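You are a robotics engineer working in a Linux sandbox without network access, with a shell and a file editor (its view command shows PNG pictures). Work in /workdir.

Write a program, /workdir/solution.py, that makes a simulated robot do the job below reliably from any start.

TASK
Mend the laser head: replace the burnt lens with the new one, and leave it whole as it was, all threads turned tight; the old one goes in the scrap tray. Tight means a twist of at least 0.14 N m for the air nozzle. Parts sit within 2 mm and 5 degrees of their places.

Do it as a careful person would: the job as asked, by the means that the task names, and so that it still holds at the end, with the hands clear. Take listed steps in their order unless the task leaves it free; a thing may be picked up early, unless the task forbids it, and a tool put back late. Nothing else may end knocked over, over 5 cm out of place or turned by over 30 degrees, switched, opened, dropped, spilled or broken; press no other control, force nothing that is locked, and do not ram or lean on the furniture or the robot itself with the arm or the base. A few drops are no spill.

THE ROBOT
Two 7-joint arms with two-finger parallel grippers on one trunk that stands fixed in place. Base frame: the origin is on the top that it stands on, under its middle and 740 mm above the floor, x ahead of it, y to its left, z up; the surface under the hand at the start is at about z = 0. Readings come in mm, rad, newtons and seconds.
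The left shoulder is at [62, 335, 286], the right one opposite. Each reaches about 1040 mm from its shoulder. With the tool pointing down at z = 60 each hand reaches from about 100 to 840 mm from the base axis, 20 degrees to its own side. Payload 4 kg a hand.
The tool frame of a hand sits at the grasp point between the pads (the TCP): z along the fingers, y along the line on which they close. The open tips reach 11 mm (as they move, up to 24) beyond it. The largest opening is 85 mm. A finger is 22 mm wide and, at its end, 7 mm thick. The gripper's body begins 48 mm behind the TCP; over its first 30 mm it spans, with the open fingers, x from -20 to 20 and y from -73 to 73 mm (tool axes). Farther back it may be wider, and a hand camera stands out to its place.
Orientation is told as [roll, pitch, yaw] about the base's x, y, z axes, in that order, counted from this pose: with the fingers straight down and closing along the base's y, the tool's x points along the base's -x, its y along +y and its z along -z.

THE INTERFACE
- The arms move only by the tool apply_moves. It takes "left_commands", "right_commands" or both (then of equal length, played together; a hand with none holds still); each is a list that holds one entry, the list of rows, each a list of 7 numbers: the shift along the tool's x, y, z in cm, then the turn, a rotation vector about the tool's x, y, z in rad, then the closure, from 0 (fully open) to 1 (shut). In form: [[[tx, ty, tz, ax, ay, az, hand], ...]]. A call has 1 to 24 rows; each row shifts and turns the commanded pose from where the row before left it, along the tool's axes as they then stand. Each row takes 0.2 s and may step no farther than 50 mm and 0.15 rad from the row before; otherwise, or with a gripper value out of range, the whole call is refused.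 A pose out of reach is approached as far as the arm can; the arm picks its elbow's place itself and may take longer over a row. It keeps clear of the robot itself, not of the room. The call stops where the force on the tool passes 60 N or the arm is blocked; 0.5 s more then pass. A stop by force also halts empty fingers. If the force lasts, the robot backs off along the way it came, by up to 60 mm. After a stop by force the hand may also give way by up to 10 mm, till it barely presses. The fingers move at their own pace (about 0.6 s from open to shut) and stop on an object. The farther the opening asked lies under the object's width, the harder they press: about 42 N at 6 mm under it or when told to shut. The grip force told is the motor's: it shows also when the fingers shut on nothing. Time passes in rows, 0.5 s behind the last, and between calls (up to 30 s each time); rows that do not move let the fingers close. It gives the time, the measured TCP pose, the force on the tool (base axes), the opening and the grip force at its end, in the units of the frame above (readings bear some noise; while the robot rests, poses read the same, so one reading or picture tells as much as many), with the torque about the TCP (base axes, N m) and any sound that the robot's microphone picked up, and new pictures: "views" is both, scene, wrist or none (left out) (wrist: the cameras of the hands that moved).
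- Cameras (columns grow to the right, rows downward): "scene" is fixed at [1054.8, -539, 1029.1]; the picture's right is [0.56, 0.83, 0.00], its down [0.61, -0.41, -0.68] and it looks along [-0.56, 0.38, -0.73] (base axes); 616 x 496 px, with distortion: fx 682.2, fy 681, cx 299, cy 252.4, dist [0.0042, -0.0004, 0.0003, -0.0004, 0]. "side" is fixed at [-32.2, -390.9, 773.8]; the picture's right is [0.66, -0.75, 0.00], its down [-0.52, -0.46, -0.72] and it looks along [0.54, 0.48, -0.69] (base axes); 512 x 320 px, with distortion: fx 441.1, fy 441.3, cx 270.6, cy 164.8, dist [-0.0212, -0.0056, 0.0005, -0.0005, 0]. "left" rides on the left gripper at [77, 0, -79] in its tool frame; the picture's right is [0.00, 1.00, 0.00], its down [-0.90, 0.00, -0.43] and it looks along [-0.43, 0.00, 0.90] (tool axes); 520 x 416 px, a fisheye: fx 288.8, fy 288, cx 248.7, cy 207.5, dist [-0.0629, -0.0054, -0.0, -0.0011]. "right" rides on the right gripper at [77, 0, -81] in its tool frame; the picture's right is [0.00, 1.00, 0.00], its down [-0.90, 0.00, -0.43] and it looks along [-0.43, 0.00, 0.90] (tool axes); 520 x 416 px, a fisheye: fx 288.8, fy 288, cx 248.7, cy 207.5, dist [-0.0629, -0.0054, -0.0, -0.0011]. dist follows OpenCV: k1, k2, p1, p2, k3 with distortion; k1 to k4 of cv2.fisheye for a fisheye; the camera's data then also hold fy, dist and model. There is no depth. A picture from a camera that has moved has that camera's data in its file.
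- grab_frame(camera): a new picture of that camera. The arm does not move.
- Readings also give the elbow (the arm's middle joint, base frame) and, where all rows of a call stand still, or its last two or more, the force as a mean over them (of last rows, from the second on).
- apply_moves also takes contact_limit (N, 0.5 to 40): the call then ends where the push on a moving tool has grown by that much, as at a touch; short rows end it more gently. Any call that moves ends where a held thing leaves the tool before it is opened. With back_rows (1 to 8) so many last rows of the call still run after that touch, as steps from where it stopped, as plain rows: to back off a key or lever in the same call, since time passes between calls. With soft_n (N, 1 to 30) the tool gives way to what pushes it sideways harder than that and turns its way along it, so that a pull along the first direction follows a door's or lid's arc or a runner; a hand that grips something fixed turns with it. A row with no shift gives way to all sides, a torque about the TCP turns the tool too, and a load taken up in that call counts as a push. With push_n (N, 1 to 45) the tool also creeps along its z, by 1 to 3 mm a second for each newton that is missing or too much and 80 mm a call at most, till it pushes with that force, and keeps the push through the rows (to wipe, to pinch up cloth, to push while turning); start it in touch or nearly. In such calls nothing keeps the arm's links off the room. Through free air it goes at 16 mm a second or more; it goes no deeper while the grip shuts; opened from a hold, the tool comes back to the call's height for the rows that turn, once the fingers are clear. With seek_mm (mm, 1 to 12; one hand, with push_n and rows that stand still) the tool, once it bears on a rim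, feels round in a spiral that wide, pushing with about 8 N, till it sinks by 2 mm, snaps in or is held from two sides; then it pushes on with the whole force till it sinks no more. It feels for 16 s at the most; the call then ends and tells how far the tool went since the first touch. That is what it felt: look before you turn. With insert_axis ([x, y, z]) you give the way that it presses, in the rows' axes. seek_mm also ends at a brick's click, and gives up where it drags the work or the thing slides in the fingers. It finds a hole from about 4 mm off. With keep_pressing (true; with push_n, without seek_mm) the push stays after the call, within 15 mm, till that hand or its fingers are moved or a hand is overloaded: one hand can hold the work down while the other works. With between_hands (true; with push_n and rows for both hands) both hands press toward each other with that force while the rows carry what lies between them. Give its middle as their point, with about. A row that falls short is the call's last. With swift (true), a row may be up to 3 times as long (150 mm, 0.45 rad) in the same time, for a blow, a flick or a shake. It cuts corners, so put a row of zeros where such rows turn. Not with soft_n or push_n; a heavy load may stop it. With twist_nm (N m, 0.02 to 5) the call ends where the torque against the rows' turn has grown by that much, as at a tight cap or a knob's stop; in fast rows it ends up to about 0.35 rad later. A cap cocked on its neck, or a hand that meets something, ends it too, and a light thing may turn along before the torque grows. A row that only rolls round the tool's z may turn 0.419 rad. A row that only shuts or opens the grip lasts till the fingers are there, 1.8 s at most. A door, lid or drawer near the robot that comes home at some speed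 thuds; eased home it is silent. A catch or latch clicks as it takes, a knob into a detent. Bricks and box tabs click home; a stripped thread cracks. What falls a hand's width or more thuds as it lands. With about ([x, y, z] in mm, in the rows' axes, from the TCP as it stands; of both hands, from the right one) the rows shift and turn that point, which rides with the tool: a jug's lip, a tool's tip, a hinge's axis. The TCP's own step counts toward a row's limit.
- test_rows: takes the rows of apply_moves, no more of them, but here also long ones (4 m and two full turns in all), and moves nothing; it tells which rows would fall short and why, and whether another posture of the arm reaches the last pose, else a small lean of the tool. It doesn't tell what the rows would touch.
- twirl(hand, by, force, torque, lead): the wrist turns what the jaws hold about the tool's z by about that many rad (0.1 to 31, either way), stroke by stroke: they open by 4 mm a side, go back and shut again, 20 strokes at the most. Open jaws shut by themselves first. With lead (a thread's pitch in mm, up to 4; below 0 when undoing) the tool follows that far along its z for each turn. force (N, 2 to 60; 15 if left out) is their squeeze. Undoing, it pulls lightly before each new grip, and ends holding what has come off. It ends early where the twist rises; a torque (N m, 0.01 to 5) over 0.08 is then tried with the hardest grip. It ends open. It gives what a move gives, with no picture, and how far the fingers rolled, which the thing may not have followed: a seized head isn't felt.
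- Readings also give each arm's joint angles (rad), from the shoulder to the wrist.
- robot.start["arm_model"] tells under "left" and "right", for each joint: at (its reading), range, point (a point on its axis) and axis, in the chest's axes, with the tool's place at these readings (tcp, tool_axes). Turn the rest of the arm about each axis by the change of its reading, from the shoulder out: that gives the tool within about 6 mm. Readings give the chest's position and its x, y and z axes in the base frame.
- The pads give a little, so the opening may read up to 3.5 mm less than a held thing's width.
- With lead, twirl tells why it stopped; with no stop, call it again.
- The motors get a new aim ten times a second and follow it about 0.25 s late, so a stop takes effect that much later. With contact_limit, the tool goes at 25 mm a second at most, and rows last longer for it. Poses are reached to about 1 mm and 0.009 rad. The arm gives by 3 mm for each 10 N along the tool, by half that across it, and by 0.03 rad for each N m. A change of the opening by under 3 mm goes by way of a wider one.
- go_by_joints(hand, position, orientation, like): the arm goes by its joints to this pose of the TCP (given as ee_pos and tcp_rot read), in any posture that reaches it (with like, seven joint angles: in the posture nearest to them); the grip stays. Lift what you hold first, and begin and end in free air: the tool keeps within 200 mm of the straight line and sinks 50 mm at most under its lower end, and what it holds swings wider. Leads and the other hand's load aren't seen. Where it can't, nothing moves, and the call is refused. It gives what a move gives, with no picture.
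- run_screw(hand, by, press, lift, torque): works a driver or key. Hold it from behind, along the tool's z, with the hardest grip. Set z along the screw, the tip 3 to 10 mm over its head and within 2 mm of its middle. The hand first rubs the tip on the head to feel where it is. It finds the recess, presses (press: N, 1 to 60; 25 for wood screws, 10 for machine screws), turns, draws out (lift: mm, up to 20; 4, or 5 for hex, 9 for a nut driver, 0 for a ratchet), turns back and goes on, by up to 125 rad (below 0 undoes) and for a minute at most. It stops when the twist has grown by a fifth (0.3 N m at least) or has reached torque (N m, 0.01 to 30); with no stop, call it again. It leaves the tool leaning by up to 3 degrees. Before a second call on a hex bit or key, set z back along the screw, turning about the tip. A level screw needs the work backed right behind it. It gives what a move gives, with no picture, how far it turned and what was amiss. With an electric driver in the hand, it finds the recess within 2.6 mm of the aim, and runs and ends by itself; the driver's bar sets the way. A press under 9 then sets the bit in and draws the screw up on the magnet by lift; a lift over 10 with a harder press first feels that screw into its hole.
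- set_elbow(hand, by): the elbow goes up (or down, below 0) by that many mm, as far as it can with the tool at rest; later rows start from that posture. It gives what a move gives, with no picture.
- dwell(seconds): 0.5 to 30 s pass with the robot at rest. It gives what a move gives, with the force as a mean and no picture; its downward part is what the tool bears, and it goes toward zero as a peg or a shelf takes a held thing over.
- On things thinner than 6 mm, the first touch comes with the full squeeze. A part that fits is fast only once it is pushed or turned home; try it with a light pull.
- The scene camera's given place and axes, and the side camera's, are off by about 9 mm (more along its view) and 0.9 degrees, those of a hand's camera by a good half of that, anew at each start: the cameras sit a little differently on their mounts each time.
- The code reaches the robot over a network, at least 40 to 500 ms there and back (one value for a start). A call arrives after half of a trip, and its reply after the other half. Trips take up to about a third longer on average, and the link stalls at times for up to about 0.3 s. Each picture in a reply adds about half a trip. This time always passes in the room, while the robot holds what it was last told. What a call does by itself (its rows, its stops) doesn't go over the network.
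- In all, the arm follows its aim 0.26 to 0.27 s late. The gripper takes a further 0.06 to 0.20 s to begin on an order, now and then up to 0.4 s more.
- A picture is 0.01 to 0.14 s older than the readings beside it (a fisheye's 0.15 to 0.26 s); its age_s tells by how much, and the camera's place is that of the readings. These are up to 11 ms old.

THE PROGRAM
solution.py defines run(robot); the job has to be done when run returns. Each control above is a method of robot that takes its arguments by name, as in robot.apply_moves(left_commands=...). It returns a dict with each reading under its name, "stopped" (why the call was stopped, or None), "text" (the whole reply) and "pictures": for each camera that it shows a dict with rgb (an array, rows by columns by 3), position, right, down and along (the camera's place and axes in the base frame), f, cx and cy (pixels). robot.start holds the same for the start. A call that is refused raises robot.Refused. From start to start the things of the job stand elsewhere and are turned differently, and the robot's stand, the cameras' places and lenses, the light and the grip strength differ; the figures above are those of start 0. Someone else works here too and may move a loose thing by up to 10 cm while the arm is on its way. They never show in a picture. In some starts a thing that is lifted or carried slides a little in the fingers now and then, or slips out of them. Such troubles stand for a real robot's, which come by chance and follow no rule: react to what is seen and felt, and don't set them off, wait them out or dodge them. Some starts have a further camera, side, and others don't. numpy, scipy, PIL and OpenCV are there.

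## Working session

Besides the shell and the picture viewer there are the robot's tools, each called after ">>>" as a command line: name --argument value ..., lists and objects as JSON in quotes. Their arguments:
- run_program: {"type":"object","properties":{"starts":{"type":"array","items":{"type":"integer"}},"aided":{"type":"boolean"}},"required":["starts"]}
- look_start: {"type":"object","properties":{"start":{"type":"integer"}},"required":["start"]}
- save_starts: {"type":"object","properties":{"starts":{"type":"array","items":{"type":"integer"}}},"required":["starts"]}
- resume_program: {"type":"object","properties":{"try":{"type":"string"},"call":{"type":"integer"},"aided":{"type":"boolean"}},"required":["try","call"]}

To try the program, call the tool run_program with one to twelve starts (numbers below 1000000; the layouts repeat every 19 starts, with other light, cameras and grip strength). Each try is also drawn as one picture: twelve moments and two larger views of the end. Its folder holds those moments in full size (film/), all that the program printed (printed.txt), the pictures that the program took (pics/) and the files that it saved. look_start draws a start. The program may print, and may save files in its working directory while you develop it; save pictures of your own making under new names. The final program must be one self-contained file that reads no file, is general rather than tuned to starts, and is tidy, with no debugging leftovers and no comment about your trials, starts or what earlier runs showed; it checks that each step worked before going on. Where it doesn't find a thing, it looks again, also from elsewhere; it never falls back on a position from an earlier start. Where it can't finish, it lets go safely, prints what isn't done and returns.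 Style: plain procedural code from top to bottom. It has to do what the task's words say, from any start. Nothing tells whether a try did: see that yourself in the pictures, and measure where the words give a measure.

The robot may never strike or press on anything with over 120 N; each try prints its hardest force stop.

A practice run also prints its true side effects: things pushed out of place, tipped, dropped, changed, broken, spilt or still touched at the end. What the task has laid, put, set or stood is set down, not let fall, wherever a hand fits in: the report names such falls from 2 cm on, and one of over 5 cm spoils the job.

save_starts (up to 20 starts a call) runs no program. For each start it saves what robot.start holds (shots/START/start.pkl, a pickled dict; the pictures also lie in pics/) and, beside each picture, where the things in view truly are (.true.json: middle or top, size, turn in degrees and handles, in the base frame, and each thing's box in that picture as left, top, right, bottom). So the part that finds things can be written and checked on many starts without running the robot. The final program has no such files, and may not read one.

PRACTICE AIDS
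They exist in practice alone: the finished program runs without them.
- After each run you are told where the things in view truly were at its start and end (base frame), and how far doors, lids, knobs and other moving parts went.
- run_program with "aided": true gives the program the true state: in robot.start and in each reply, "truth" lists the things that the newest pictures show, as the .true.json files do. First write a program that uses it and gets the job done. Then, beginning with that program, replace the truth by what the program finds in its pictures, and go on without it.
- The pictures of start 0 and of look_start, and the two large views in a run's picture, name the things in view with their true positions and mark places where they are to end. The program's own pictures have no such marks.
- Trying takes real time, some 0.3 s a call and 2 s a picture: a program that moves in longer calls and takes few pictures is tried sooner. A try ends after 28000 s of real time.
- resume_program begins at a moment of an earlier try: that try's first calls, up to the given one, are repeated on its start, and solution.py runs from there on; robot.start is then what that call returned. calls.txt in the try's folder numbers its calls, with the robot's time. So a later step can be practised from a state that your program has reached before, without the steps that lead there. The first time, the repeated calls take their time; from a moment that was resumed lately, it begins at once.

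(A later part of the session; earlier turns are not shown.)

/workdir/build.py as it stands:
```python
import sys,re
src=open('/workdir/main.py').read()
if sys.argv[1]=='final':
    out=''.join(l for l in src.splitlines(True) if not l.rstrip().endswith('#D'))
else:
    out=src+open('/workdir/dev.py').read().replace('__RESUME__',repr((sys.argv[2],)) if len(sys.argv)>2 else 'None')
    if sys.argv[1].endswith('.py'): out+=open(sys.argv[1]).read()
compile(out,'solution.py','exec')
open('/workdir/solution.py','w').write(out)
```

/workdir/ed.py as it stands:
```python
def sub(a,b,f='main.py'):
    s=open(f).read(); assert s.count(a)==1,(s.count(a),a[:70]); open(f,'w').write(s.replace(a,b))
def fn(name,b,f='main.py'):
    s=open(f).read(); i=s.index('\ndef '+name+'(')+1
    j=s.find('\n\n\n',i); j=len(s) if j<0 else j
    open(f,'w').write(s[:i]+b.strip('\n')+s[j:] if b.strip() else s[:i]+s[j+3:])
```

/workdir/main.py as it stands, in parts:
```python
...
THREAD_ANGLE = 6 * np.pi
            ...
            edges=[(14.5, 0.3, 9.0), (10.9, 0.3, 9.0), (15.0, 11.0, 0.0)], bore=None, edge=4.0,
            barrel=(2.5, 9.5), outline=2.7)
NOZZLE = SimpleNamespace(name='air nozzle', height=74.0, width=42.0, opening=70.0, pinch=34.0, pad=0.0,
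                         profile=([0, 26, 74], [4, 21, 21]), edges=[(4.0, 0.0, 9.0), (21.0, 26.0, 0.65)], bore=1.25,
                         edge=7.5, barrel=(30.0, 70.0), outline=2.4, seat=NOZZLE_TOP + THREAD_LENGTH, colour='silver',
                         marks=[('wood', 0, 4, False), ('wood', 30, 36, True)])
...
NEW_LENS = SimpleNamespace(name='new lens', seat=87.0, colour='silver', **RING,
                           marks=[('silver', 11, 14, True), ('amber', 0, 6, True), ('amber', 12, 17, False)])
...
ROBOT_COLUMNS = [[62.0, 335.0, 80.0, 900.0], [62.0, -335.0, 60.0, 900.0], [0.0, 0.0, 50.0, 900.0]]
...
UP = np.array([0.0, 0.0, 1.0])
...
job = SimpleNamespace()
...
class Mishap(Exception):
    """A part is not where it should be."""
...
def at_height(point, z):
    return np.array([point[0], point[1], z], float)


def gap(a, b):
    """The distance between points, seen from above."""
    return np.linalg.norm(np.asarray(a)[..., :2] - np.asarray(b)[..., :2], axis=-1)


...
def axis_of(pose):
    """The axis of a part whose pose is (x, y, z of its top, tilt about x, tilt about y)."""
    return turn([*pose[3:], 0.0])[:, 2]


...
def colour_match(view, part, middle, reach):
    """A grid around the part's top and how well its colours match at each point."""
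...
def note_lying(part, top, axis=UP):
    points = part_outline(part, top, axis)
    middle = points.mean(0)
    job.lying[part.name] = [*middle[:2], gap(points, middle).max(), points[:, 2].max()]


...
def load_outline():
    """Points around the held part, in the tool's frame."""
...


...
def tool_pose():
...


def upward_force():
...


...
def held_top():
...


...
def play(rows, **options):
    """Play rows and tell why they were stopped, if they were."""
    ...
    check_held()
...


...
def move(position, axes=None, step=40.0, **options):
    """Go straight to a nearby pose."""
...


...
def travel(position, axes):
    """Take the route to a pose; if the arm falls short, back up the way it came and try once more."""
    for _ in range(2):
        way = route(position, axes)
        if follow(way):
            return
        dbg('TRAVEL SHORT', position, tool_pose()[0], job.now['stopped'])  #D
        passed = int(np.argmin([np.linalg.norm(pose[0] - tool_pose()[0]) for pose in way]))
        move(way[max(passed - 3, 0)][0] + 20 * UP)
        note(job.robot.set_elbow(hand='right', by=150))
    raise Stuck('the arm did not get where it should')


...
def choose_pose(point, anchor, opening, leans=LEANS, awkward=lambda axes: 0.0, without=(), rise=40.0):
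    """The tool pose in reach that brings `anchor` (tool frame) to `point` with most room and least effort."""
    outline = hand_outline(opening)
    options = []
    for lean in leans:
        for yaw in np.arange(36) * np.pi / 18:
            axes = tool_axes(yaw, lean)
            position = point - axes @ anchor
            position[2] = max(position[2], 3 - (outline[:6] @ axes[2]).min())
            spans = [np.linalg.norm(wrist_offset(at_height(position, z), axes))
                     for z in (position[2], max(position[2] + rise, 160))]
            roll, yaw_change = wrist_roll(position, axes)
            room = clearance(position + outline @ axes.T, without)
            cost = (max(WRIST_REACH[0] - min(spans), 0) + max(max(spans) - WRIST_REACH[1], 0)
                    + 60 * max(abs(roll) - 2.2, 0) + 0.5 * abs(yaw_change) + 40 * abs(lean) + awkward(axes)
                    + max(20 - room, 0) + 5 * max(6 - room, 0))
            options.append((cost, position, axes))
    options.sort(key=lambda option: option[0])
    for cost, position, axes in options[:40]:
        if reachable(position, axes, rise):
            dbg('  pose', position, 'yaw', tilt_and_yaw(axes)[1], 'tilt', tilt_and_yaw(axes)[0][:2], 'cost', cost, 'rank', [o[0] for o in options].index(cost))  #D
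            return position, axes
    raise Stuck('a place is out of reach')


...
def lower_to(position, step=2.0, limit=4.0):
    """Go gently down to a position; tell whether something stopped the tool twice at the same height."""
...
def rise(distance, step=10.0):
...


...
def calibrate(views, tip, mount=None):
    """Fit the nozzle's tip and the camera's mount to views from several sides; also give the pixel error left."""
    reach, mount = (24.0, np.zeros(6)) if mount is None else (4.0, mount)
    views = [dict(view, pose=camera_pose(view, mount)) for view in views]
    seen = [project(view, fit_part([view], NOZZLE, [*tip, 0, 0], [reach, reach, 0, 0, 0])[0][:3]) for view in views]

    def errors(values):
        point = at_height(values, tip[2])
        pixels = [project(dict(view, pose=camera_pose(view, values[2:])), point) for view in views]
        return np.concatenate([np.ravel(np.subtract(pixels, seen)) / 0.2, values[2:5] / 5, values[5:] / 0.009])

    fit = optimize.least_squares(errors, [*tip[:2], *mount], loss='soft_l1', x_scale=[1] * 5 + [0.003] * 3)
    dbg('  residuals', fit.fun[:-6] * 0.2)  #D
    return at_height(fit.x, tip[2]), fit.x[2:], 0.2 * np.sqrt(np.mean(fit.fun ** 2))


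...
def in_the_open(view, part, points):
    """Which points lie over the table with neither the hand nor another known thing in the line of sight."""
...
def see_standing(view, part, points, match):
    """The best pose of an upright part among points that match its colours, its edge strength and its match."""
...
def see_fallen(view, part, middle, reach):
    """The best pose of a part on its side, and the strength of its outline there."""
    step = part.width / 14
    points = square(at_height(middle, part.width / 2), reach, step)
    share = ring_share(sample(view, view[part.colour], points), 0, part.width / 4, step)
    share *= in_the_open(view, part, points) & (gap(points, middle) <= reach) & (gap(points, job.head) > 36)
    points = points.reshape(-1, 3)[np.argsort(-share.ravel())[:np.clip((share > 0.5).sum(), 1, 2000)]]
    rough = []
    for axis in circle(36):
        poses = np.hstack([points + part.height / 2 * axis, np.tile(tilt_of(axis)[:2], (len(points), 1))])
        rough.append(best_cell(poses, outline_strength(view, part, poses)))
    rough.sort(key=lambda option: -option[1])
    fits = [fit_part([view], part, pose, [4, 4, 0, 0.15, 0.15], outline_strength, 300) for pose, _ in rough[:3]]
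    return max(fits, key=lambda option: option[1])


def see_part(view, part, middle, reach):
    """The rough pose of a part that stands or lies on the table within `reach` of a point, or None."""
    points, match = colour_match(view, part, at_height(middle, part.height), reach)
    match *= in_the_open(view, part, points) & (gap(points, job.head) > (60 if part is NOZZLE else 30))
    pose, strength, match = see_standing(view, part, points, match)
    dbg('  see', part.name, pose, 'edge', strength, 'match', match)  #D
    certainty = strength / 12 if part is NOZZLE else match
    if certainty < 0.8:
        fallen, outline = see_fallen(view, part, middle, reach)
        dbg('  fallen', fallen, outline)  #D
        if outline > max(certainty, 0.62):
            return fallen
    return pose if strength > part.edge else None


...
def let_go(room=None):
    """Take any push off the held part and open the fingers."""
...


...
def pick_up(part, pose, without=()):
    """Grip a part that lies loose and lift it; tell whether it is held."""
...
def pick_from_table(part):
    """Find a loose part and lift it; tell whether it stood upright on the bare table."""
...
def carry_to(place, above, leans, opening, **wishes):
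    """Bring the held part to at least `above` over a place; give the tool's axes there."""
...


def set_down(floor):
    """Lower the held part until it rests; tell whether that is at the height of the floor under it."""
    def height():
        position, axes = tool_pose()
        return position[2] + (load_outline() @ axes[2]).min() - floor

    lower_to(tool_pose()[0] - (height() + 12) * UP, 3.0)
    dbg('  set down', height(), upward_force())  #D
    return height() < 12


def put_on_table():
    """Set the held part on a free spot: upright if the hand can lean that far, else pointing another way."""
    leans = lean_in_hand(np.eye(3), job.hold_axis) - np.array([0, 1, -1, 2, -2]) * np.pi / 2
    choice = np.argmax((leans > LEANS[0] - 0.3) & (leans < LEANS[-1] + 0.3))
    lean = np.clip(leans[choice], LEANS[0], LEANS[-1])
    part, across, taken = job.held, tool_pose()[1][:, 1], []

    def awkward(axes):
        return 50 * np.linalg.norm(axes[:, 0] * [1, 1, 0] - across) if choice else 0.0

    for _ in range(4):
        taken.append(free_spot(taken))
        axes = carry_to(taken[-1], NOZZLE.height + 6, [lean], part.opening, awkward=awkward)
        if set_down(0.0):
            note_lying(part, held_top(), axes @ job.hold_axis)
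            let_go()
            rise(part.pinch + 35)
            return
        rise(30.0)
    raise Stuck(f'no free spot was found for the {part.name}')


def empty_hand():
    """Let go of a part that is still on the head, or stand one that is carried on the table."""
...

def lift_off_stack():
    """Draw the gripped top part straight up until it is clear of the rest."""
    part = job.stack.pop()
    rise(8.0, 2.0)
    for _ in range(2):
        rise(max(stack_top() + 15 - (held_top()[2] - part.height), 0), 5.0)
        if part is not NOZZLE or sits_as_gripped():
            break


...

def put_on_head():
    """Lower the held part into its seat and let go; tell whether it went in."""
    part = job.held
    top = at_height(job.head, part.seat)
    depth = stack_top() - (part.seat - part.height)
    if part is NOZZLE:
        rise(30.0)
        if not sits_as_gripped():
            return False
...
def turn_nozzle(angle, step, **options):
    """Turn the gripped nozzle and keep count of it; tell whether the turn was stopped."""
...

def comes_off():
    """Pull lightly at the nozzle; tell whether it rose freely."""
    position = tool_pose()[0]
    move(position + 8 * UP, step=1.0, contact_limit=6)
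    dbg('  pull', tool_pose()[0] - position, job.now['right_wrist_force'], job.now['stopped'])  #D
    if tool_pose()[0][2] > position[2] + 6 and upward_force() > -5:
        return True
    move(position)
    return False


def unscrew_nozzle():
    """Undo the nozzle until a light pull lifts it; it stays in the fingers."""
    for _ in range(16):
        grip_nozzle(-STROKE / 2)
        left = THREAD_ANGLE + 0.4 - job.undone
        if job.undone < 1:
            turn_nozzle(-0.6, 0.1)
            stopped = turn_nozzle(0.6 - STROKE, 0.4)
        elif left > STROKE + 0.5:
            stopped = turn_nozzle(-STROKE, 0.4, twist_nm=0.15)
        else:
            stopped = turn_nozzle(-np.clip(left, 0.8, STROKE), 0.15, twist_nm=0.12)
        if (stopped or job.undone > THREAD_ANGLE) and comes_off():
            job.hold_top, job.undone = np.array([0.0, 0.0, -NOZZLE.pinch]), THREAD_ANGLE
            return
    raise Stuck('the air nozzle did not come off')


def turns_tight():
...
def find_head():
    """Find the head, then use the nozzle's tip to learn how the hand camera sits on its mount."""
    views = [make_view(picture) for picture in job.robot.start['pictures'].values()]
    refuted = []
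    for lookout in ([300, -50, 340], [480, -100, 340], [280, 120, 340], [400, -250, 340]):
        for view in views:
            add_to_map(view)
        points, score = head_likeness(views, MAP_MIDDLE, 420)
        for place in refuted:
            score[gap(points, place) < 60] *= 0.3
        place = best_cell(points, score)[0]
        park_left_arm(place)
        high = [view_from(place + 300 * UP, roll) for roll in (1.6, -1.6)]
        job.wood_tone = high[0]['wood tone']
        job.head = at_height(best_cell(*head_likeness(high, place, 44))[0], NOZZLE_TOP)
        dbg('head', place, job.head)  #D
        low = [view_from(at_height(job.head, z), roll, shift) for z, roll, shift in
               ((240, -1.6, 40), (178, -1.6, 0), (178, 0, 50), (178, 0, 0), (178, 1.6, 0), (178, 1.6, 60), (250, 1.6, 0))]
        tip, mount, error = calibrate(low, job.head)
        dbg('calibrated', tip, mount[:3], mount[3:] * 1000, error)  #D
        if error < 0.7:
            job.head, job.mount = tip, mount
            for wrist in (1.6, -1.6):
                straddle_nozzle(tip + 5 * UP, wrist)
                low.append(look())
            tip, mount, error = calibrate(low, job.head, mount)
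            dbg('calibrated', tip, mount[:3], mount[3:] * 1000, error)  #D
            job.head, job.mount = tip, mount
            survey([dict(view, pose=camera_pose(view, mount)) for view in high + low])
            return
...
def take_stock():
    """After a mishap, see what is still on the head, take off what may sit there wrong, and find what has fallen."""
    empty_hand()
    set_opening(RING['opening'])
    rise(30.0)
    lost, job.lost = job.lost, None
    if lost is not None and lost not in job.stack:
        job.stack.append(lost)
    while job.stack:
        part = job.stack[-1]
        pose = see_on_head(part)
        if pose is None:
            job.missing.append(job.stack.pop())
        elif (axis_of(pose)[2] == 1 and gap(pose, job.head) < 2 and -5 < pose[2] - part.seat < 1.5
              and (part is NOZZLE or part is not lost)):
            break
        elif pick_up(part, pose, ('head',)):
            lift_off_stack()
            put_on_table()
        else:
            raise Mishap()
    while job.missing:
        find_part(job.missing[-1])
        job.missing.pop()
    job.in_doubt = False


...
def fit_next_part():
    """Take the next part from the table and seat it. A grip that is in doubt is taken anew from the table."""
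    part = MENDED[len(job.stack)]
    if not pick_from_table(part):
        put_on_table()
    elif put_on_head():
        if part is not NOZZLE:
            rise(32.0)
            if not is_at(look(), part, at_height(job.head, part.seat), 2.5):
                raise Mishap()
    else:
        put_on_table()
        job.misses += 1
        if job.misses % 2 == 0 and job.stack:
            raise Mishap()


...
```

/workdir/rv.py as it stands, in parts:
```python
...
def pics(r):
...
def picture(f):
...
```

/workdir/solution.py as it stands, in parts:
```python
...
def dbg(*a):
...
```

```bash
cd /workdir && cat > e4.py <<'E'
from ed import *
sub("outline=2.7)","outline=3.0)")
sub("outline=2.4,","outline=2.65,")
sub('''    return max(fits, key=lambda option: option[1])
''','''    pose, strength = max(fits, key=lambda option: option[1])
    return np.array([*pose[:3], *(pose[3:] / np.linalg.norm(pose[3:]) * np.pi / 2)]), strength
''')
fn('see_part','''
def see_upright(view, part, middle, reach):
    """The best pose of a part that stands on the table within `reach` of a point, its edge strength and its match."""
    points, match = colour_match(view, part, at_height(middle, part.height), reach)
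    match *= in_the_open(view, part, points) & (gap(points, job.head) > (60 if part is NOZZLE else 30))
    return see_standing(view, part, points, match)


def see_part(view, part, middle, reach):
    """The rough pose of a part that stands or lies on the table within `reach` of a point, or None."""
    pose, strength, match = see_upright(view, part, middle, reach)
    dbg('  see', part.name, pose, 'edge', strength, 'match', match)  #D
    if match < 0.8 or part is NOZZLE and strength < part.edge + 2:
        fallen, outline = see_fallen(view, part, middle, reach)
        dbg('  fallen', fallen, outline)  #D
        if outline > part.outline:
            return fallen
    return pose if strength > part.edge + (1 if part is NOZZLE else 0) else None
''')
sub('''    for view in views:
        if NEW_LENS.name not in job.lying:
            pose = see_part(view, NEW_LENS, job.head, 350.0)
            if pose is not None and axis_of(pose)[2] == 1:
                note_lying(NEW_LENS, pose[:3])
''','''    for view in views:
        pose, strength, match = see_upright(view, NEW_LENS, job.head, 350.0)
        dbg('  survey', pose, strength, match)  #D
        if strength > NEW_LENS.edge and match > 0.5:
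            note_lying(NEW_LENS, pose[:3])
            break
''')
sub('''            options.append((cost, position, axes))
''','''            if room > -15:
                options.append((cost, position, axes))
''')
sub('''    return at_height(fit.x, tip[2]), fit.x[2:], 0.2 * np.sqrt(np.mean(fit.fun ** 2))''',
'''    misses = 0.2 * np.linalg.norm(fit.fun[:-6].reshape(-1, 2), axis=1)
    return at_height(fit.x, tip[2]), fit.x[2:], np.sort(misses)[-2]''')
sub('''also give the pixel error left."""''','''also give the second worst miss."""''')
sub("loss='soft_l1', x_scale=[1] * 5 + [0.003] * 3)","loss='soft_l1', x_scale=[1] * 5 + [0.003] * 3)")
sub("        if error < 0.7:\n","        if error < 1.2:\n")
sub('''            score[gap(points, place) < 60] *= 0.3
''','''            score[gap(points, place) < 60] *= 0.3
        for column in ROBOT_COLUMNS:
            score[gap(points, column) < column[2] + 70] = 0
''')
sub('''        axes = carry_to(taken[-1], NOZZLE.height + 6, [lean], part.opening, awkward=awkward)
''','''        axes = carry_to(taken[-1], np.clip(load_height(), 18, NOZZLE.height + 6), [lean], part.opening, awkward=awkward)
''')
fn('set_down','''
def load_height():
    """The height of the held part's lowest point."""
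    position, axes = tool_pose()
    return position[2] + (load_outline() @ axes[2]).min()


def set_down(floor):
    """Lower the held part until it rests; tell whether that is at the height of the floor under it."""
    lower_to(tool_pose()[0] - (load_height() - floor + 12) * UP, 3.0)
    dbg('  set down', load_height() - floor, upward_force())  #D
    return load_height() < floor + 12
''')
fn('comes_off','')
sub('''def lift_off_stack():
    """Draw the gripped top part straight up until it is clear of the rest."""
    part = job.stack.pop()
    rise(8.0, 2.0)
''','''def comes_off():
    """Pull lightly at the gripped part; tell whether it rose."""
    position = tool_pose()[0]
    move(position + 9 * UP, step=1.0, contact_limit=6)
    dbg('  pull', tool_pose()[0] - position, job.now['right_wrist_force'], job.now['stopped'])  #D
    if tool_pose()[0][2] > position[2] + 4:
        return True
    move(position)
    return False


def lift_off_stack():
    """Draw the gripped top part straight up until it is clear of the rest."""
    part = job.stack.pop()
    rise(8.0, 2.0)
''')
sub('''def put_on_head():''','''def sinks_home(position):
    """Lower the held part until the tool is at a position, feeling round if need be; tell whether it is seated.

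    A nozzle that has slid in the fingers is seated higher up, which shows in that its thread holds it."""
    for attempt in range(3):
        if attempt < 2:
            lower_to(position - 3 * UP)
        else:
            play([[0.0] * 6 + [job.closure]] * 2, push_n=8, seek_mm=3, insert_axis=(-tool_pose()[1][2]).tolist())
            dbg('SEEK', job.held.name, tool_pose()[0] - position, job.now['right_wrist_force'])  #D
        dbg('  down', tool_pose()[0] - position, job.now['right_wrist_force'])  #D
        if tool_pose()[0][2] < position[2] + 1.3 or job.held is NOZZLE and not comes_off():
            return True
    return False


def put_on_head():''')
s=open('main.py').read()
i=s.index("        for _ in range(2):\n            lower_to(position - 3 * UP)\n            dbg('  down', held_top()"); j=s.index("            let_go()\n            job.stack.append(part)")
open('main.py','w').write(s[:i]+"        if sinks_home(position):\n"+s[j:])
sub('''            job.hold_top, job.undone = np.array([0.0, 0.0, -NOZZLE.pinch]), THREAD_ANGLE
            return
''','''            job.hold_top, job.undone = np.array([0.0, 0.0, -NOZZLE.pinch]), THREAD_ANGLE
            return
        if stopped:
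            turn_nozzle(0.8, 0.15, twist_nm=0.12)
''')
sub('''        elif (axis_of(pose)[2] == 1 and gap(pose, job.head) < 2 and -5 < pose[2] - part.seat < 1.5
              and (part is NOZZLE or part is not lost)):
            break
        elif pick_up(part, pose, ('head',)):
            lift_off_stack()
            put_on_table()
        else:
            raise Mishap()
''','''        elif (axis_of(pose)[2] == 1 and gap(pose, job.head) < 3 and -5 < pose[2] - part.seat < 1.5
              and (part is NOZZLE or part is not lost)):
            break
        elif not pick_up(part, pose, ('head',)):
            raise Mishap()
        elif comes_off():
            lift_off_stack()
            put_on_table()
        else:
            empty_hand()
            break
''')
sub('''    if not pick_from_table(part):
        put_on_table()
    elif''','''    if not pick_from_table(part):
        put_on_table()
        job.in_doubt = bool(job.stack)
    elif''')
E
python e4.py && python build.py dev && python -m pyflakes solution.py 2>&1 | head; grep -h residuals runs/02[89]_*/log.txt | wc -l; python - <<'E'
import glob,re,numpy as np
o=[]
for f in glob.glob('runs/02[89]_*/log.txt'):
    t=open(f).read()
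    for g in re.finditer(r'residuals \[(.*?)\]',t,re.S):
        a=np.array(g[1].split(),float).reshape(-1,2); e=np.sort(np.hypot(*a.T)); o.append((len(a),round(e[-2],2),round(e[-1],2)))
print(sorted(x[1] for x in o if x[0]==7)); print(sorted(x[2] for x in o if x[0]==7)[-6:],sorted(x[2] for x in o if x[0]==9)[-6:])
E
```

```text
python3.13: No module named pyflakes
50
[np.float64(0.15), np.float64(0.15), np.float64(0.17), np.float64(0.21), np.float64(0.22), np.float64(0.22), np.float64(0.23), np.float64(0.24), np.float64(0.25), np.float64(0.25), np.float64(0.25), np.float64(0.26), np.float64(0.27), np.float64(0.27), np.float64(0.3), np.float64(0.34), np.float64(0.36), np.float64(0.37), np.float64(0.4), np.float64(0.4), np.float64(0.41), np.float64(0.42), np.float64(0.44), np.float64(0.44), np.float64(0.51), np.float64(0.53)]
[np.float64(0.71), np.float64(0.77), np.float64(0.93), np.float64(1.06), np.float64(46.36), np.float64(52.1)] [np.float64(0.76), np.float64(0.78), np.float64(0.81), np.float64(0.84), np.float64(0.99), np.float64(1.05)]
```

```bash
cd /workdir && cat > t17.py <<'E'
from rv import *
r='runs/029_start17'
P=pics(r); ks=list(P); print(ks[:12], [k for k in ks if 305<k<335])
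ims=[picture(P[k][0])['rgb'][:330,40:460] for k in [ks[4],ks[5],313,317,321,325]]
im=np.vstack([np.hstack(ims[:3]),np.hstack(ims[3:])]); cv2.imwrite('a.png',im[...,::-1])
E
python t17.py; awk '$1>=305 && $1<=335' runs/029_start17/log.txt | cut -c1-120; grep " pic " runs/029_start17/trace.txt | awk '$1>100 && $1<340' | grep nozzle | cut -c1-160
```

```text
[4, 8, 11, 14, 17, 20, 23, 26, 29, 32, 36, 40] [309, 313, 317, 321, 325, 329, 334]
 305   is_at air ring [ 0.39 -0.5  -0.  ] edge 8.433 colour 1.000
 305 == fit the air nozzle t 532.100 real 550
 306   pose [225.93  82.76 170.  ] yaw -0.873 tilt [ 0. -0.] cost 0.003 rank 0
 309   see air nozzle [128.59 146.12  74.     0.     0.  ] edge 7.519 match 0.730
 309   fallen [316.1  133.85  21.     0.27   1.55] 0.651
 310   pose [324.66  86.65 170.  ] yaw -0.873 tilt [ 0. -0.] cost 0.002 rank 0
 313   see air nozzle [221.56  28.44  74.     0.     0.  ] edge 8.133 match 0.447
 313   fallen [321.1  132.85  21.     0.27   1.55] 0.628
 314   pose [266.55 -25.18 170.  ] yaw -0.873 tilt [ 0. -0.] cost 0.002 rank 0
 317   see air nozzle [186.89  -4.15  74.     0.     0.  ] edge 7.586 match 0.690
 317   fallen [240.56 132.44  21.    -0.    -1.57] 0.635
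 318   pose [322.55  78.82 170.  ] yaw -0.873 tilt [ 0. -0.] cost 0.001 rank 0
 321   see air nozzle [221.26  26.31  74.     0.     0.  ] edge 8.524 match 0.441
 321   fallen [322.   132.51  21.     0.27   1.55] 0.641
 322   pose [225.93  82.76 300.  ] yaw -0.873 tilt [ 0. -0.] cost 0.001 rank 0
 325   see air nozzle [130.   145.87  74.     0.     0.  ] edge 10.209 match 0.976
 326   pose [174.99  92.25 170.  ] yaw -0.873 tilt [ 0. -0.] cost 0.002 rank 0
 329   see air nozzle [129.03 146.06  74.     0.     0.  ] edge 11.534 match 0.994
 330   pose [129.03 146.06  42.  ] yaw -0.349 tilt [ 0. -0.] cost 0.260 rank 0
 334   two views [129.03 145.94  74.15   0.     0.  ] 11.068 match 1.000 rim -0.000
154 pic {'spacer ring': ([287.0, 179.0, 91.0], 0), 'air ring': ([287.0, 179.0, 103.0], 0), 'air nozzle': ([287.0, 179.0, 163.0], 0), 'burnt lens': ([287.0, 179.
166 pic {'air nozzle': ([182.0, 137.0, 37.0], 0)}
232 pic {'air nozzle': ([129.0, 146.0, 37.0], 0)}
```

View /workdir/a.png

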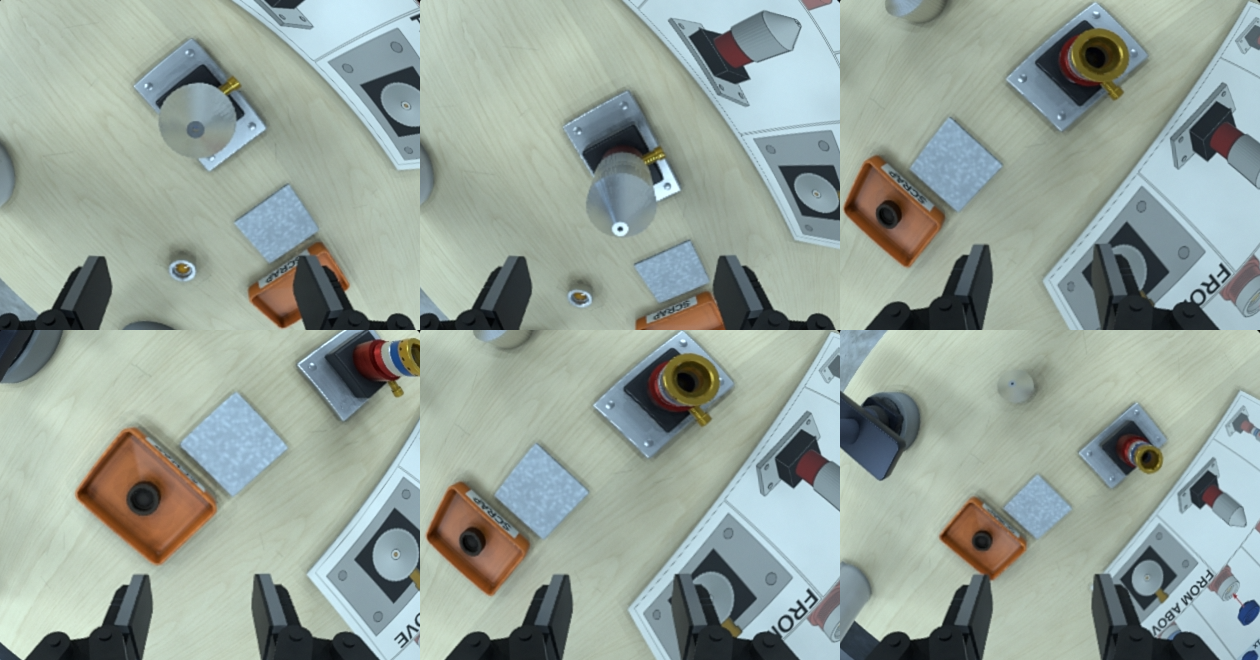

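>>> run_program --starts '[11,14,16,17,19,20,21,22,23,24,25,26]' --aided true

```text
start 11: the program ran to its end; ended at 746 s after 529 calls; force stops 0; side effects: head spacer on the floor; picture: runs/031_start11/film.png
truly, at the start (base frame, mm): new lens middle [606.0, -51.0, 11.0], turned -56.0 degrees; air nozzle middle [472.0, -63.0, 102.0], turned -6.0 degrees; head scrap top [742.0, -116.0, 4.0], turned -6.0 degrees; leaflet middle [417.0, 188.0, 133.0], turned -14.0 degrees
truly, at the end (base frame, mm): new lens middle [471.0, -64.0, 79.0], turned -60.0 degrees; air ring middle [490.0, -180.0, 9.0], turned -46.0 degrees; air nozzle middle [373.0, -122.0, 37.0], turned -13.0 degrees; burnt lens middle [738.0, -111.0, 13.0], turned -13.0 degrees; head scrap top [743.0, -116.0, 4.0], turned -6.0 degrees; leaflet middle [417.0, 188.0, 133.0], turned -14.0 degrees; scrap tray middle [743.0, -116.0, 11.0], turned -6.0 degrees
 181 SLID new lens [ 2.43 -0.76  0.01] 0.249 7.944 [ 0.17  0.   15.2 ] [ 0.  0. -1.]
 252 STOP stopped in row 9 (right hand): the held thing left the tool; the commanded pose is now the measured one
 252 SLIPPED spacer [472.7 -64.2 140.2] 20.100
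 252 MISHAP fit the spacer
 253 SOUND ['heard: thud, thud']
 258 ON HEAD spacer None 0.000 0.000
 262 ON HEAD new lens [471.68 -63.38  91.     0.     0.  ] 7.477 0.952
A try to see where the parts are failed: the spacer was not found.
 317 ON HEAD new lens [471.97 -63.47  91.     0.     0.  ] 7.586 0.917
A try to see where the parts are failed: the spacer was not found.
 425 ON HEAD new lens [472.09 -63.68  91.     0.     0.  ] 7.369 0.917
A try to see where the parts are failed: the spacer was not found.
Not done: see where the parts are; fit the spacer; fit the air ring; fit the air nozzle; turn the air nozzle tight.
 529 end t 745.900 real 722

start 14: the program ran to its end; ended at 488 s after 314 calls; force stops 0; side effects: none; picture: runs/031_start14/film.png
truly, at the start (base frame, mm): new lens middle [222.0, 137.0, 9.0], turned -59.0 degrees; air nozzle middle [337.0, 178.0, 102.0], turned -96.0 degrees; head scrap top [284.0, -56.0, 4.0], turned -23.0 degrees; leaflet middle [578.0, 244.0, 133.0], turned -108.0 degrees; scrap tray middle [284.0, -56.0, 11.0], turned -23.0 degrees
truly, at the end (base frame, mm): new lens middle [337.0, 178.0, 79.0], turned -59.0 degrees; air nozzle middle [337.0, 178.0, 102.0], turned -69.0 degrees; burnt lens middle [285.0, -56.0, 13.0], turned -178.0 degrees; head scrap top [284.0, -55.0, 4.0], turned -23.0 degrees; leaflet middle [578.0, 244.0, 133.0], turned -108.0 degrees; scrap tray middle [284.0, -55.0, 11.0], turned -23.0 degrees
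The laser head is mended.
 314 end t 488.200 real 501

start 16: the program ran to its end; ended at 472 s after 321 calls; force stops 0; side effects: none; picture: runs/031_start16/film.png
truly, at the start (base frame, mm): new lens middle [575.0, 48.0, 9.0], turned -58.0 degrees; air nozzle middle [472.0, -63.0, 102.0], turned -6.0 degrees; head scrap top [703.0, -64.0, 4.0], turned 102.0 degrees; leaflet middle [518.0, 191.0, 133.0], turned 3.0 degrees
truly, at the end (base frame, mm): new lens middle [472.0, -63.0, 79.0], turned -58.0 degrees; air nozzle middle [472.0, -63.0, 102.0], turned -115.0 degrees; burnt lens middle [707.0, -65.0, 13.0], turned 44.0 degrees; head scrap top [703.0, -64.0, 4.0], turned 102.0 degrees; leaflet middle [518.0, 191.0, 133.0], turned 3.0 degrees; scrap tray middle [703.0, -64.0, 11.0], turned 102.0 degrees
The laser head is mended.
 321 end t 471.500 real 507

start 17: the program ran to its end; ended at 629 s after 370 calls; force stops 0; side effects: none; picture: runs/031_start17/film.png
truly, at the start (base frame, mm): new lens middle [148.0, 70.0, 9.0], turned -153.0 degrees; air nozzle middle [287.0, 178.0, 102.0], turned -96.0 degrees; head scrap top [223.0, -57.0, 4.0], turned 175.0 degrees; leaflet middle [481.0, 200.0, 133.0], turned -84.0 degrees; scrap tray middle [223.0, -57.0, 11.0], turned 175.0 degrees
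truly, at the end (base frame, mm): new lens middle [287.0, 178.0, 79.0], turned -154.0 degrees; air nozzle middle [287.0, 178.0, 102.0], turned -118.0 degrees; burnt lens middle [224.0, -56.0, 13.0], turned -37.0 degrees; head scrap top [223.0, -57.0, 4.0], turned 175.0 degrees; leaflet middle [481.0, 200.0, 133.0], turned -84.0 degrees; scrap tray middle [223.0, -57.0, 11.0], turned 175.0 degrees
 100 SLIPPED air ring [287.3 178.3 135. ] 20.500
 100 MISHAP take the air ring off
 106 ON HEAD air ring [287.56 178.51 115.     0.     0.  ] 5.774 0.947
 129 ON HEAD spacer [287.02 177.96 103.     0.     0.  ] 6.203 0.997
 221 SLIPPED spacer [ 383.9 -137.6   56.3] 20.600
 221 MISHAP fit the spacer
 227 ON HEAD spacer None 0.000 0.000
 231 ON HEAD new lens [286.53 178.01  91.     0.     0.  ] 7.261 0.976
The laser head is mended.
 370 end t 629.200 real 607

start 19: the program ran to its end; ended at 462 s after 329 calls; force stops 0; side effects: none; picture: runs/031_start19/film.png
truly, at the start (base frame, mm): new lens middle [492.0, 23.0, 9.0], turned 71.0 degrees; air nozzle middle [322.0, -13.0, 102.0], turned -6.0 degrees; head scrap top [592.0, -67.0, 4.0], turned -6.0 degrees; leaflet middle [335.0, 197.0, 133.0], turned -2.0 degrees; scrap tray middle [592.0, -67.0, 11.0], turned -6.0 degrees
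truly, at the end (base frame, mm): new lens middle [322.0, -13.0, 79.0], turned 58.0 degrees; air nozzle middle [322.0, -13.0, 102.0], turned -115.0 degrees; burnt lens middle [592.0, -65.0, 13.0], turned -86.0 degrees; head scrap top [592.0, -67.0, 4.0], turned -6.0 degrees; leaflet middle [335.0, 197.0, 133.0], turned -2.0 degrees; scrap tray middle [592.0, -67.0, 11.0], turned -6.0 degrees
 190 STOP stopped in row 2 (right hand): it sank and bears again, or is held from two sides; the commanded pose is 
 190 SEEK new lens [-0.15 -1.58  0.2 ] [-1.0, -0.1, -0.4]
The laser head is mended.
 329 end t 461.500 real 518

start 20: the program ran to its end; ended at 527 s after 313 calls; force stops 0; side effects: none; picture: runs/031_start20/film.png
truly, at the start (base frame, mm): new lens middle [341.0, 183.0, 9.0], turned 138.0 degrees; air nozzle middle [237.0, 228.0, 102.0], turned -96.0 degrees; head scrap top [183.0, -42.0, 4.0], turned -96.0 degrees; leaflet middle [521.0, 139.0, 133.0], turned -97.0 degrees; scrap tray middle [183.0, -42.0, 11.0], turned -96.0 degrees
truly, at the end (base frame, mm): new lens middle [237.0, 228.0, 79.0], turned 134.0 degrees; air nozzle middle [237.0, 228.0, 102.0], turned -32.0 degrees; burnt lens middle [184.0, -44.0, 13.0], turned -156.0 degrees; head scrap top [183.0, -42.0, 4.0], turned -96.0 degrees; leaflet middle [521.0, 139.0, 133.0], turned -97.0 degrees; scrap tray middle [183.0, -42.0, 11.0], turned -96.0 degrees
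 100 SOUND ['heard: thud']
 100 STOP stopped in row 8 (right hand): the held thing left the tool; the commanded pose is now the measured one
 100 SLIPPED air ring [251.1 158.7 170.4] 23.100
 100 MISHAP take the air ring off
 106 ON HEAD air ring None 0.000 0.000
 110 ON HEAD spacer [236.62 228.1  103.     0.     0.  ] 5.678 0.991
The laser head is mended.
 313 end t 526.700 real 546

start 21: the program ran to its end; ended at 455 s after 310 calls; force stops 0; side effects: none; picture: runs/031_start21/film.png
truly, at the start (base frame, mm): new lens middle [211.0, 145.0, 9.0], turned 141.0 degrees; air nozzle middle [337.0, 178.0, 102.0], turned -96.0 degrees; head scrap top [283.0, -92.0, 4.0], turned -96.0 degrees; scrap tray middle [283.0, -92.0, 11.0], turned -96.0 degrees; leaflet middle [559.0, 246.0, 133.0], turned -112.0 degrees
truly, at the end (base frame, mm): new lens middle [338.0, 178.0, 79.0], turned 143.0 degrees; air nozzle middle [337.0, 178.0, 102.0], turned -68.0 degrees; burnt lens middle [284.0, -92.0, 13.0], turned 114.0 degrees; head scrap top [283.0, -92.0, 4.0], turned -96.0 degrees; leaflet middle [559.0, 246.0, 133.0], turned -112.0 degrees; scrap tray middle [283.0, -92.0, 11.0], turned -96.0 degrees
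The laser head is mended.
 310 end t 454.800 real 486

start 22: the program ran to its end; ended at 734 s after 467 calls; force stops 0; side effects: none; picture: runs/031_start22/film.png
truly, at the start (base frame, mm): new lens middle [350.0, 171.0, 9.0], turned 30.0 degrees; air nozzle middle [287.0, 178.0, 102.0], turned -96.0 degrees; head scrap top [233.0, -92.0, 4.0], turned -96.0 degrees; leaflet middle [499.0, 120.0, 133.0], turned -88.0 degrees; scrap tray middle [233.0, -92.0, 11.0], turned -96.0 degrees
truly, at the end (base frame, mm): new lens middle [288.0, 178.0, 79.0], turned 31.0 degrees; air nozzle middle [287.0, 178.0, 102.0], turned -34.0 degrees; burnt lens middle [234.0, -91.0, 13.0], turned 125.0 degrees; head scrap top [233.0, -92.0, 4.0], turned -96.0 degrees; leaflet middle [530.0, 113.0, 133.0], turned -81.0 degrees; scrap tray middle [233.0, -92.0, 11.0], turned -96.0 degrees
 125 STOP stopped in row 8 (right hand): the held thing left the tool; the commanded pose is now the measured one
 125 SLIPPED spacer [315.1  62.  168.6] 21.100
 125 MISHAP take the spacer off
 131 ON HEAD spacer None 0.000 0.000
 135 ON HEAD burnt lens [286.4  179.31  91.     0.     0.  ] 4.204 0.881
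 220 OVERTURNED spacer
 242 ON HEAD new lens [287.06 178.41  91.     0.     0.  ] 6.909 0.959
 272 ON HEAD new lens [287.45 178.19  91.     0.     0.  ] 6.989 0.957
 293 STOP stopped in row 16 (right hand): the arm was blocked; the commanded pose is now the measured one
 293 TRAVEL SHORT [ 382.5  -175.63   54.07] [ 393.3 -170.8   73.1] stopped in row 16 (right hand): the arm was bloc
 306 ON HEAD new lens [287.68 178.37  91.     0.     0.  ] 7.030 0.948
 336 ON HEAD new lens [287.37 177.93  91.     0.     0.  ] 7.013 0.958
The laser head is mended.
 467 end t 734.100 real 708

start 23: the program ran to its end; ended at 553 s after 384 calls; force stops 0; side effects: none; picture: runs/031_start23/film.png
truly, at the start (base frame, mm): new lens middle [487.0, 46.0, 9.0], turned 150.0 degrees; air nozzle middle [322.0, -13.0, 102.0], turned -6.0 degrees; head scrap top [592.0, -67.0, 4.0], turned -6.0 degrees; leaflet middle [469.0, 222.0, 133.0], turned 1.0 degrees
truly, at the end (base frame, mm): new lens middle [322.0, -13.0, 79.0], turned 150.0 degrees; air nozzle middle [322.0, -13.0, 102.0], turned -73.0 degrees; burnt lens middle [596.0, -66.0, 13.0], turned 25.0 degrees; head scrap top [592.0, -67.0, 4.0], turned -6.0 degrees; leaflet middle [469.0, 222.0, 133.0], turned 1.0 degrees; scrap tray middle [592.0, -67.0, 11.0], turned -6.0 degrees
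The laser head is mended.
 384 end t 553.400 real 601

start 24: the program ran to its end; ended at 939 s after 567 calls; force stops 0; side effects: none; picture: runs/031_start24/film.png
truly, at the start (base frame, mm): new lens middle [163.0, 64.0, 9.0], turned 35.0 degrees; air nozzle middle [237.0, 128.0, 102.0], turned -96.0 degrees; head scrap top [183.0, -142.0, 4.0], turned -96.0 degrees; leaflet middle [503.0, 14.0, 133.0], turned -104.0 degrees; scrap tray middle [183.0, -142.0, 11.0], turned -96.0 degrees
truly, at the end (base frame, mm): new lens middle [237.0, 128.0, 79.0], turned 36.0 degrees; air nozzle middle [237.0, 128.0, 102.0], turned -90.0 degrees; burnt lens middle [184.0, -143.0, 13.0], turned -176.0 degrees; head scrap top [183.0, -142.0, 4.0], turned -96.0 degrees; leaflet middle [503.0, 14.0, 133.0], turned -104.0 degrees; scrap tray middle [183.0, -142.0, 11.0], turned -96.0 degrees
  81 SLID air nozzle [-3.13  0.39  0.02] -0.062 11.349 [ -2.02   0.42 -34.64] [-0.02  0.   -1.  ]
 105 STOP stopped in row 8 (right hand): the held thing left the tool; the commanded pose is now the measured one
 105 SLIPPED air ring [270.2  63.  169.4] 20.900
 105 MISHAP take the air ring off
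 111 ON HEAD air ring None 0.000 0.000
 115 ON HEAD spacer [238.24 128.87 103.     0.     0.  ] 5.503 0.967
 258 ON HEAD spacer [237.43 129.25 103.     0.     0.  ] 5.720 0.993
 288 ON HEAD spacer [236.96 128.3  103.     0.     0.  ] 5.730 0.998
 318 ON HEAD spacer [237.01 127.9  103.     0.     0.  ] 5.416 0.981
 347 ON HEAD spacer [237.26 128.82 103.     0.     0.  ] 5.735 0.990
 376 ON HEAD spacer [237.32 129.46 103.     0.     0.  ] 5.735 0.970
 408 ON HEAD spacer [238.57 130.36 103.     0.     0.  ] 5.752 0.972
 437 ON HEAD spacer [237.84 129.2  103.     0.     0.  ] 5.607 0.992
 467 ON HEAD spacer [237.54 129.22 103.     0.     0.  ] 5.801 0.978
The laser head is mended.
 567 end t 939.300 real 905

start 25: the program ran to its end; ended at 498 s after 321 calls; force stops 0; side effects: none; picture: runs/031_start25/film.png
truly, at the start (base frame, mm): new lens middle [217.0, 138.0, 9.0], turned 120.0 degrees; air nozzle middle [237.0, 28.0, 102.0], turned -96.0 degrees; head scrap top [131.0, -173.0, 4.0], turned -57.0 degrees; leaflet middle [498.0, 23.0, 133.0], turned -90.0 degrees; scrap tray middle [131.0, -173.0, 11.0], turned -57.0 degrees
truly, at the end (base frame, mm): new lens middle [237.0, 28.0, 79.0], turned 119.0 degrees; air nozzle middle [237.0, 28.0, 102.0], turned -176.0 degrees; burnt lens middle [128.0, -175.0, 13.0], turned -117.0 degrees; head scrap top [131.0, -173.0, 4.0], turned -57.0 degrees; leaflet middle [498.0, 23.0, 133.0], turned -90.0 degrees; scrap tray middle [131.0, -173.0, 11.0], turned -57.0 degrees
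The laser head is mended.
 321 end t 497.600 real 532

start 26: the program ran to its end; ended at 506 s after 350 calls; force stops 0; side effects: none; picture: runs/031_start26/film.png
truly, at the start (base frame, mm): new lens middle [381.0, 208.0, 9.0], turned 123.0 degrees; air nozzle middle [287.0, 228.0, 102.0], turned -96.0 degrees; head scrap top [253.0, -19.0, 4.0], turned -36.0 degrees; scrap tray middle [253.0, -19.0, 11.0], turned -36.0 degrees; leaflet middle [546.0, 248.0, 133.0], turned -96.0 degrees
truly, at the end (base frame, mm): new lens middle [287.0, 229.0, 79.0], turned 122.0 degrees; air nozzle middle [287.0, 228.0, 102.0], turned -61.0 degrees; burnt lens middle [250.0, -15.0, 13.0], turned 158.0 degrees; head scrap top [253.0, -19.0, 4.0], turned -36.0 degrees; leaflet middle [546.0, 248.0, 133.0], turned -96.0 degrees; scrap tray middle [253.0, -19.0, 11.0], turned -36.0 degrees
 230 STOP stopped in row 9 (right hand): the held thing left the tool; the commanded pose is now the measured one
 230 SLIPPED air ring [287.1 228.4 154. ] 21.400
 230 MISHAP fit the air ring
 236 ON HEAD air ring [297.89 234.42 115.     0.     0.  ] 5.051 0.232
 240 ON HEAD spacer [286.42 228.85 103.     0.     0.  ] 6.189 0.969
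The laser head is mended.
 350 end t 506.400 real 559
```

```bash
cd /workdir && cat > t18.py <<'E'
import glob,re,numpy as np
for d in sorted(glob.glob('runs/02[89]_*')+glob.glob('runs/03[1-9]_*')):
    L=open(d+'/log.txt').read().split('\n'); T={}
    for l in open(d+'/trace.txt'):
        if g:=re.match(r'(\d+) (\w+) (\d*) .*? ?t (\S+) p (\[.*?\]) r (\[.*?\]) F (\[.*?\]) .* w (\S+)',l): T[int(g[1])]=(float(g[4]),np.array(eval(g[5])),g[3],eval(g[6]),g[8])
    last=None; k=0
    for l in L:
        if '  grip ' in l: last=int(l.split()[0]); f=l.split('hold')[0].split()[-1]; 
        if '== ' in l: k+=1
        if 'SLIPPED' in l:
            n=int(l.split()[0]); ks=[i for i in T if last<=i<=n]; P=np.array([T[i][1] for i in ks])
            print(d[5:].ljust(12),l[13:].split('[')[0].ljust(11),'step',k,'force',f[:4],'dt %.1f'%(T[n][0]-T[last][0]),'prev call end %.1f'%(T[ks[-2]][0]-T[last][0]),'rows',T[n][2],'dz %.0f'%(P[-1][2]-P[0][2]),'dxy %.0f'%np.hypot(*(P[-1]-P[0])[:2]),'w',T[ks[-2]][4])
E
python t18.py; awk '$1>=215 && $1<=300' runs/031_start22/log.txt | grep -v "pose \[.*170. \|ON HEAD" | cut -c1-125
```

```text
028_start3   spacer      step 4 force 31.5 dt 6.9 prev call end 3.2 rows 18 dz 22 dxy 270 w 30.1
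028_start4   air nozzle  step 11 force 35.1 dt 8.7 prev call end 4.9 rows 8 dz 127 dxy 64 w 41.5
028_start8   air nozzle  step 2 force 40.5 dt 13.8 prev call end 9.3 rows 13 dz -51 dxy 117 w 41.4
029_start11  air nozzle  step 2 force 43.6 dt 19.1 prev call end 12.7 rows 18 dz 14 dxy 115 w 41.2
029_start11  air nozzle  step 12 force 43.8 dt 8.2 prev call end 1.5 rows 24 dz 93 dxy 9 w 41.2
029_start14  air nozzle  step 10 force 30.6 dt 55.6 prev call end 53.7 rows 8 dz 136 dxy 107 w 41.3
029_start16  air ring    step 3 force 34.2 dt 7.3 prev call end 2.8 rows 18 dz -6 dxy 117 w 30.0
029_start16  air ring    step 10 force 34.8 dt 1.4 prev call end 0.0 rows 3 dz 26 dxy 0 w 30.1
029_start16  spacer      step 11 force 34.1 dt 5.9 prev call end 2.9 rows 8 dz 5 dxy 115 w 29.4
029_start16  air ring    step 16 force 39.1 dt 4.9 prev call end 1.3 rows 24 dz 90 dxy 7 w 29.8
031_start11  spacer      step 9 force 43.9 dt 5.1 prev call end 1.5 rows 9 dz 109 dxy 124 w 29.9
031_start17  air ring    step 3 force 25.3 dt 1.9 prev call end 0.0 rows 5 dz 9 dxy 1 w 30.2
031_start17  spacer      step 9 force 24.6 dt 1.5 prev call end 0.0 rows 3 dz 25 dxy 1 w 29.4
031_start20  air ring    step 3 force 40.9 dt 5.7 prev call end 3.0 rows 17 dz 45 dxy 71 w 30.1
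031_start22  spacer      step 4 force 43.6 dt 5.7 prev call end 3.1 rows 18 dz 54 dxy 120 w 28.6
031_start24  air ring    step 3 force 42.6 dt 6.1 prev call end 3.4 rows 11 dz 44 dxy 73 w 29.6
031_start26  air ring    step 9 force 38.4 dt 4.3 prev call end 1.2 rows 9 dz 123 dxy 113 w 29.8
 215   pose [338.71 113.67  33.5 ] yaw 2.094 tilt [ 0. -0.] cost 3.025 rank 0
 220   two views [336.76 115.95  11.84   0.     0.  ] 6.149 match 0.999 rim -0.113
 220 OVERTURNED spacer
 221   pose [333.98 100.2   24.68] yaw -1.745 tilt [ 0.98 -0.17] cost 200.589 rank 0
 229   grip spacer 29.700 43.200 hold [-12.46   0.    27.76] -2.143 [-0.8, 1.4, 1.1]
 231   pose [ 383.53 -186.74   32.78] yaw 2.967 tilt [0.09 0.49] cost 26.906 rank 0
 234   set down -0.171 0.800
 236 == see where the parts are t 383.600 real 391
 239   pose [218.02 190.87 197.  ] yaw 2.967 tilt [ 0. -0.] cost 0.000 rank 0
 243   pose [287.06 178.41 105.5 ] yaw 2.967 tilt [ 0. -0.] cost 0.002 rank 0
 247   two views [287.41 178.51  85.32   0.     0.  ] 7.624 match 0.998 rim 0.551
 247 == fit the spacer t 398.400 real 405
 251   see spacer [ 363.73 -193.55   17.      0.      0.  ] edge 5.535 match 0.487
 251   fallen [ 358.41 -191.65   15.     -0.22   -1.55] 4.358
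 252   pose [ 359.15 -191.63   33.62] yaw 2.967 tilt [-0.03 -0.2 ] cost 113.449 rank 0
 259   grip spacer 29.800 43.500 hold [-4.93  0.   17.67] -1.366 [0.2, 0.1, 0.4]
 261   pose [ 369.26 -176.84   33.3 ] yaw 1.396 tilt [-0.2   0.04] cost 10.051 rank 0
 264   set down -0.103 0.500
 266 == see where the parts are t 429.800 real 434
 269   pose [286.95 248.71 197.  ] yaw 1.571 tilt [ 0. -0.] cost 0.086 rank 0
 273   pose [287.45 178.19 105.5 ] yaw 1.745 tilt [ 0. -0.] cost 0.087 rank 0
 277   two views [287.69 178.19  87.12   0.     0.  ] 8.221 match 0.765 rim 0.583
 277 == fit the spacer t 443.200 real 447
 281   see spacer [ 369.02 -180.66   17.      0.      0.  ] edge 5.146 match 0.487
 281   fallen [ 369.12 -176.31   15.     -1.55    0.26] 4.242
 281   tray [238.27 -94.09] [108.66  90.34] 83.991 8944.000
 282   pose [ 370.63 -167.99   28.9 ] yaw 1.396 tilt [-0.74  0.13] cost 90.419 rank 0
 290   grip spacer 29.500 35.300 hold [-3.46  0.   15.79] -0.820 [0.7, 0.7, 1.1]
 292   pose [ 382.5  -175.63   28.9 ] yaw 0.524 tilt [-0.38  0.65] cost 85.308 rank 0
 293 STOP stopped in row 16 (right hand): the arm was blocked; the commanded pose is now the measured one
 293 TRAVEL SHORT [ 382.5  -175.63   54.07] [ 393.3 -170.8   73.1] stopped in row 16 (right hand): the arm was blocked; the c
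 298   set down 0.025 0.000
 300 == see where the parts are t 481.400 real 482
```

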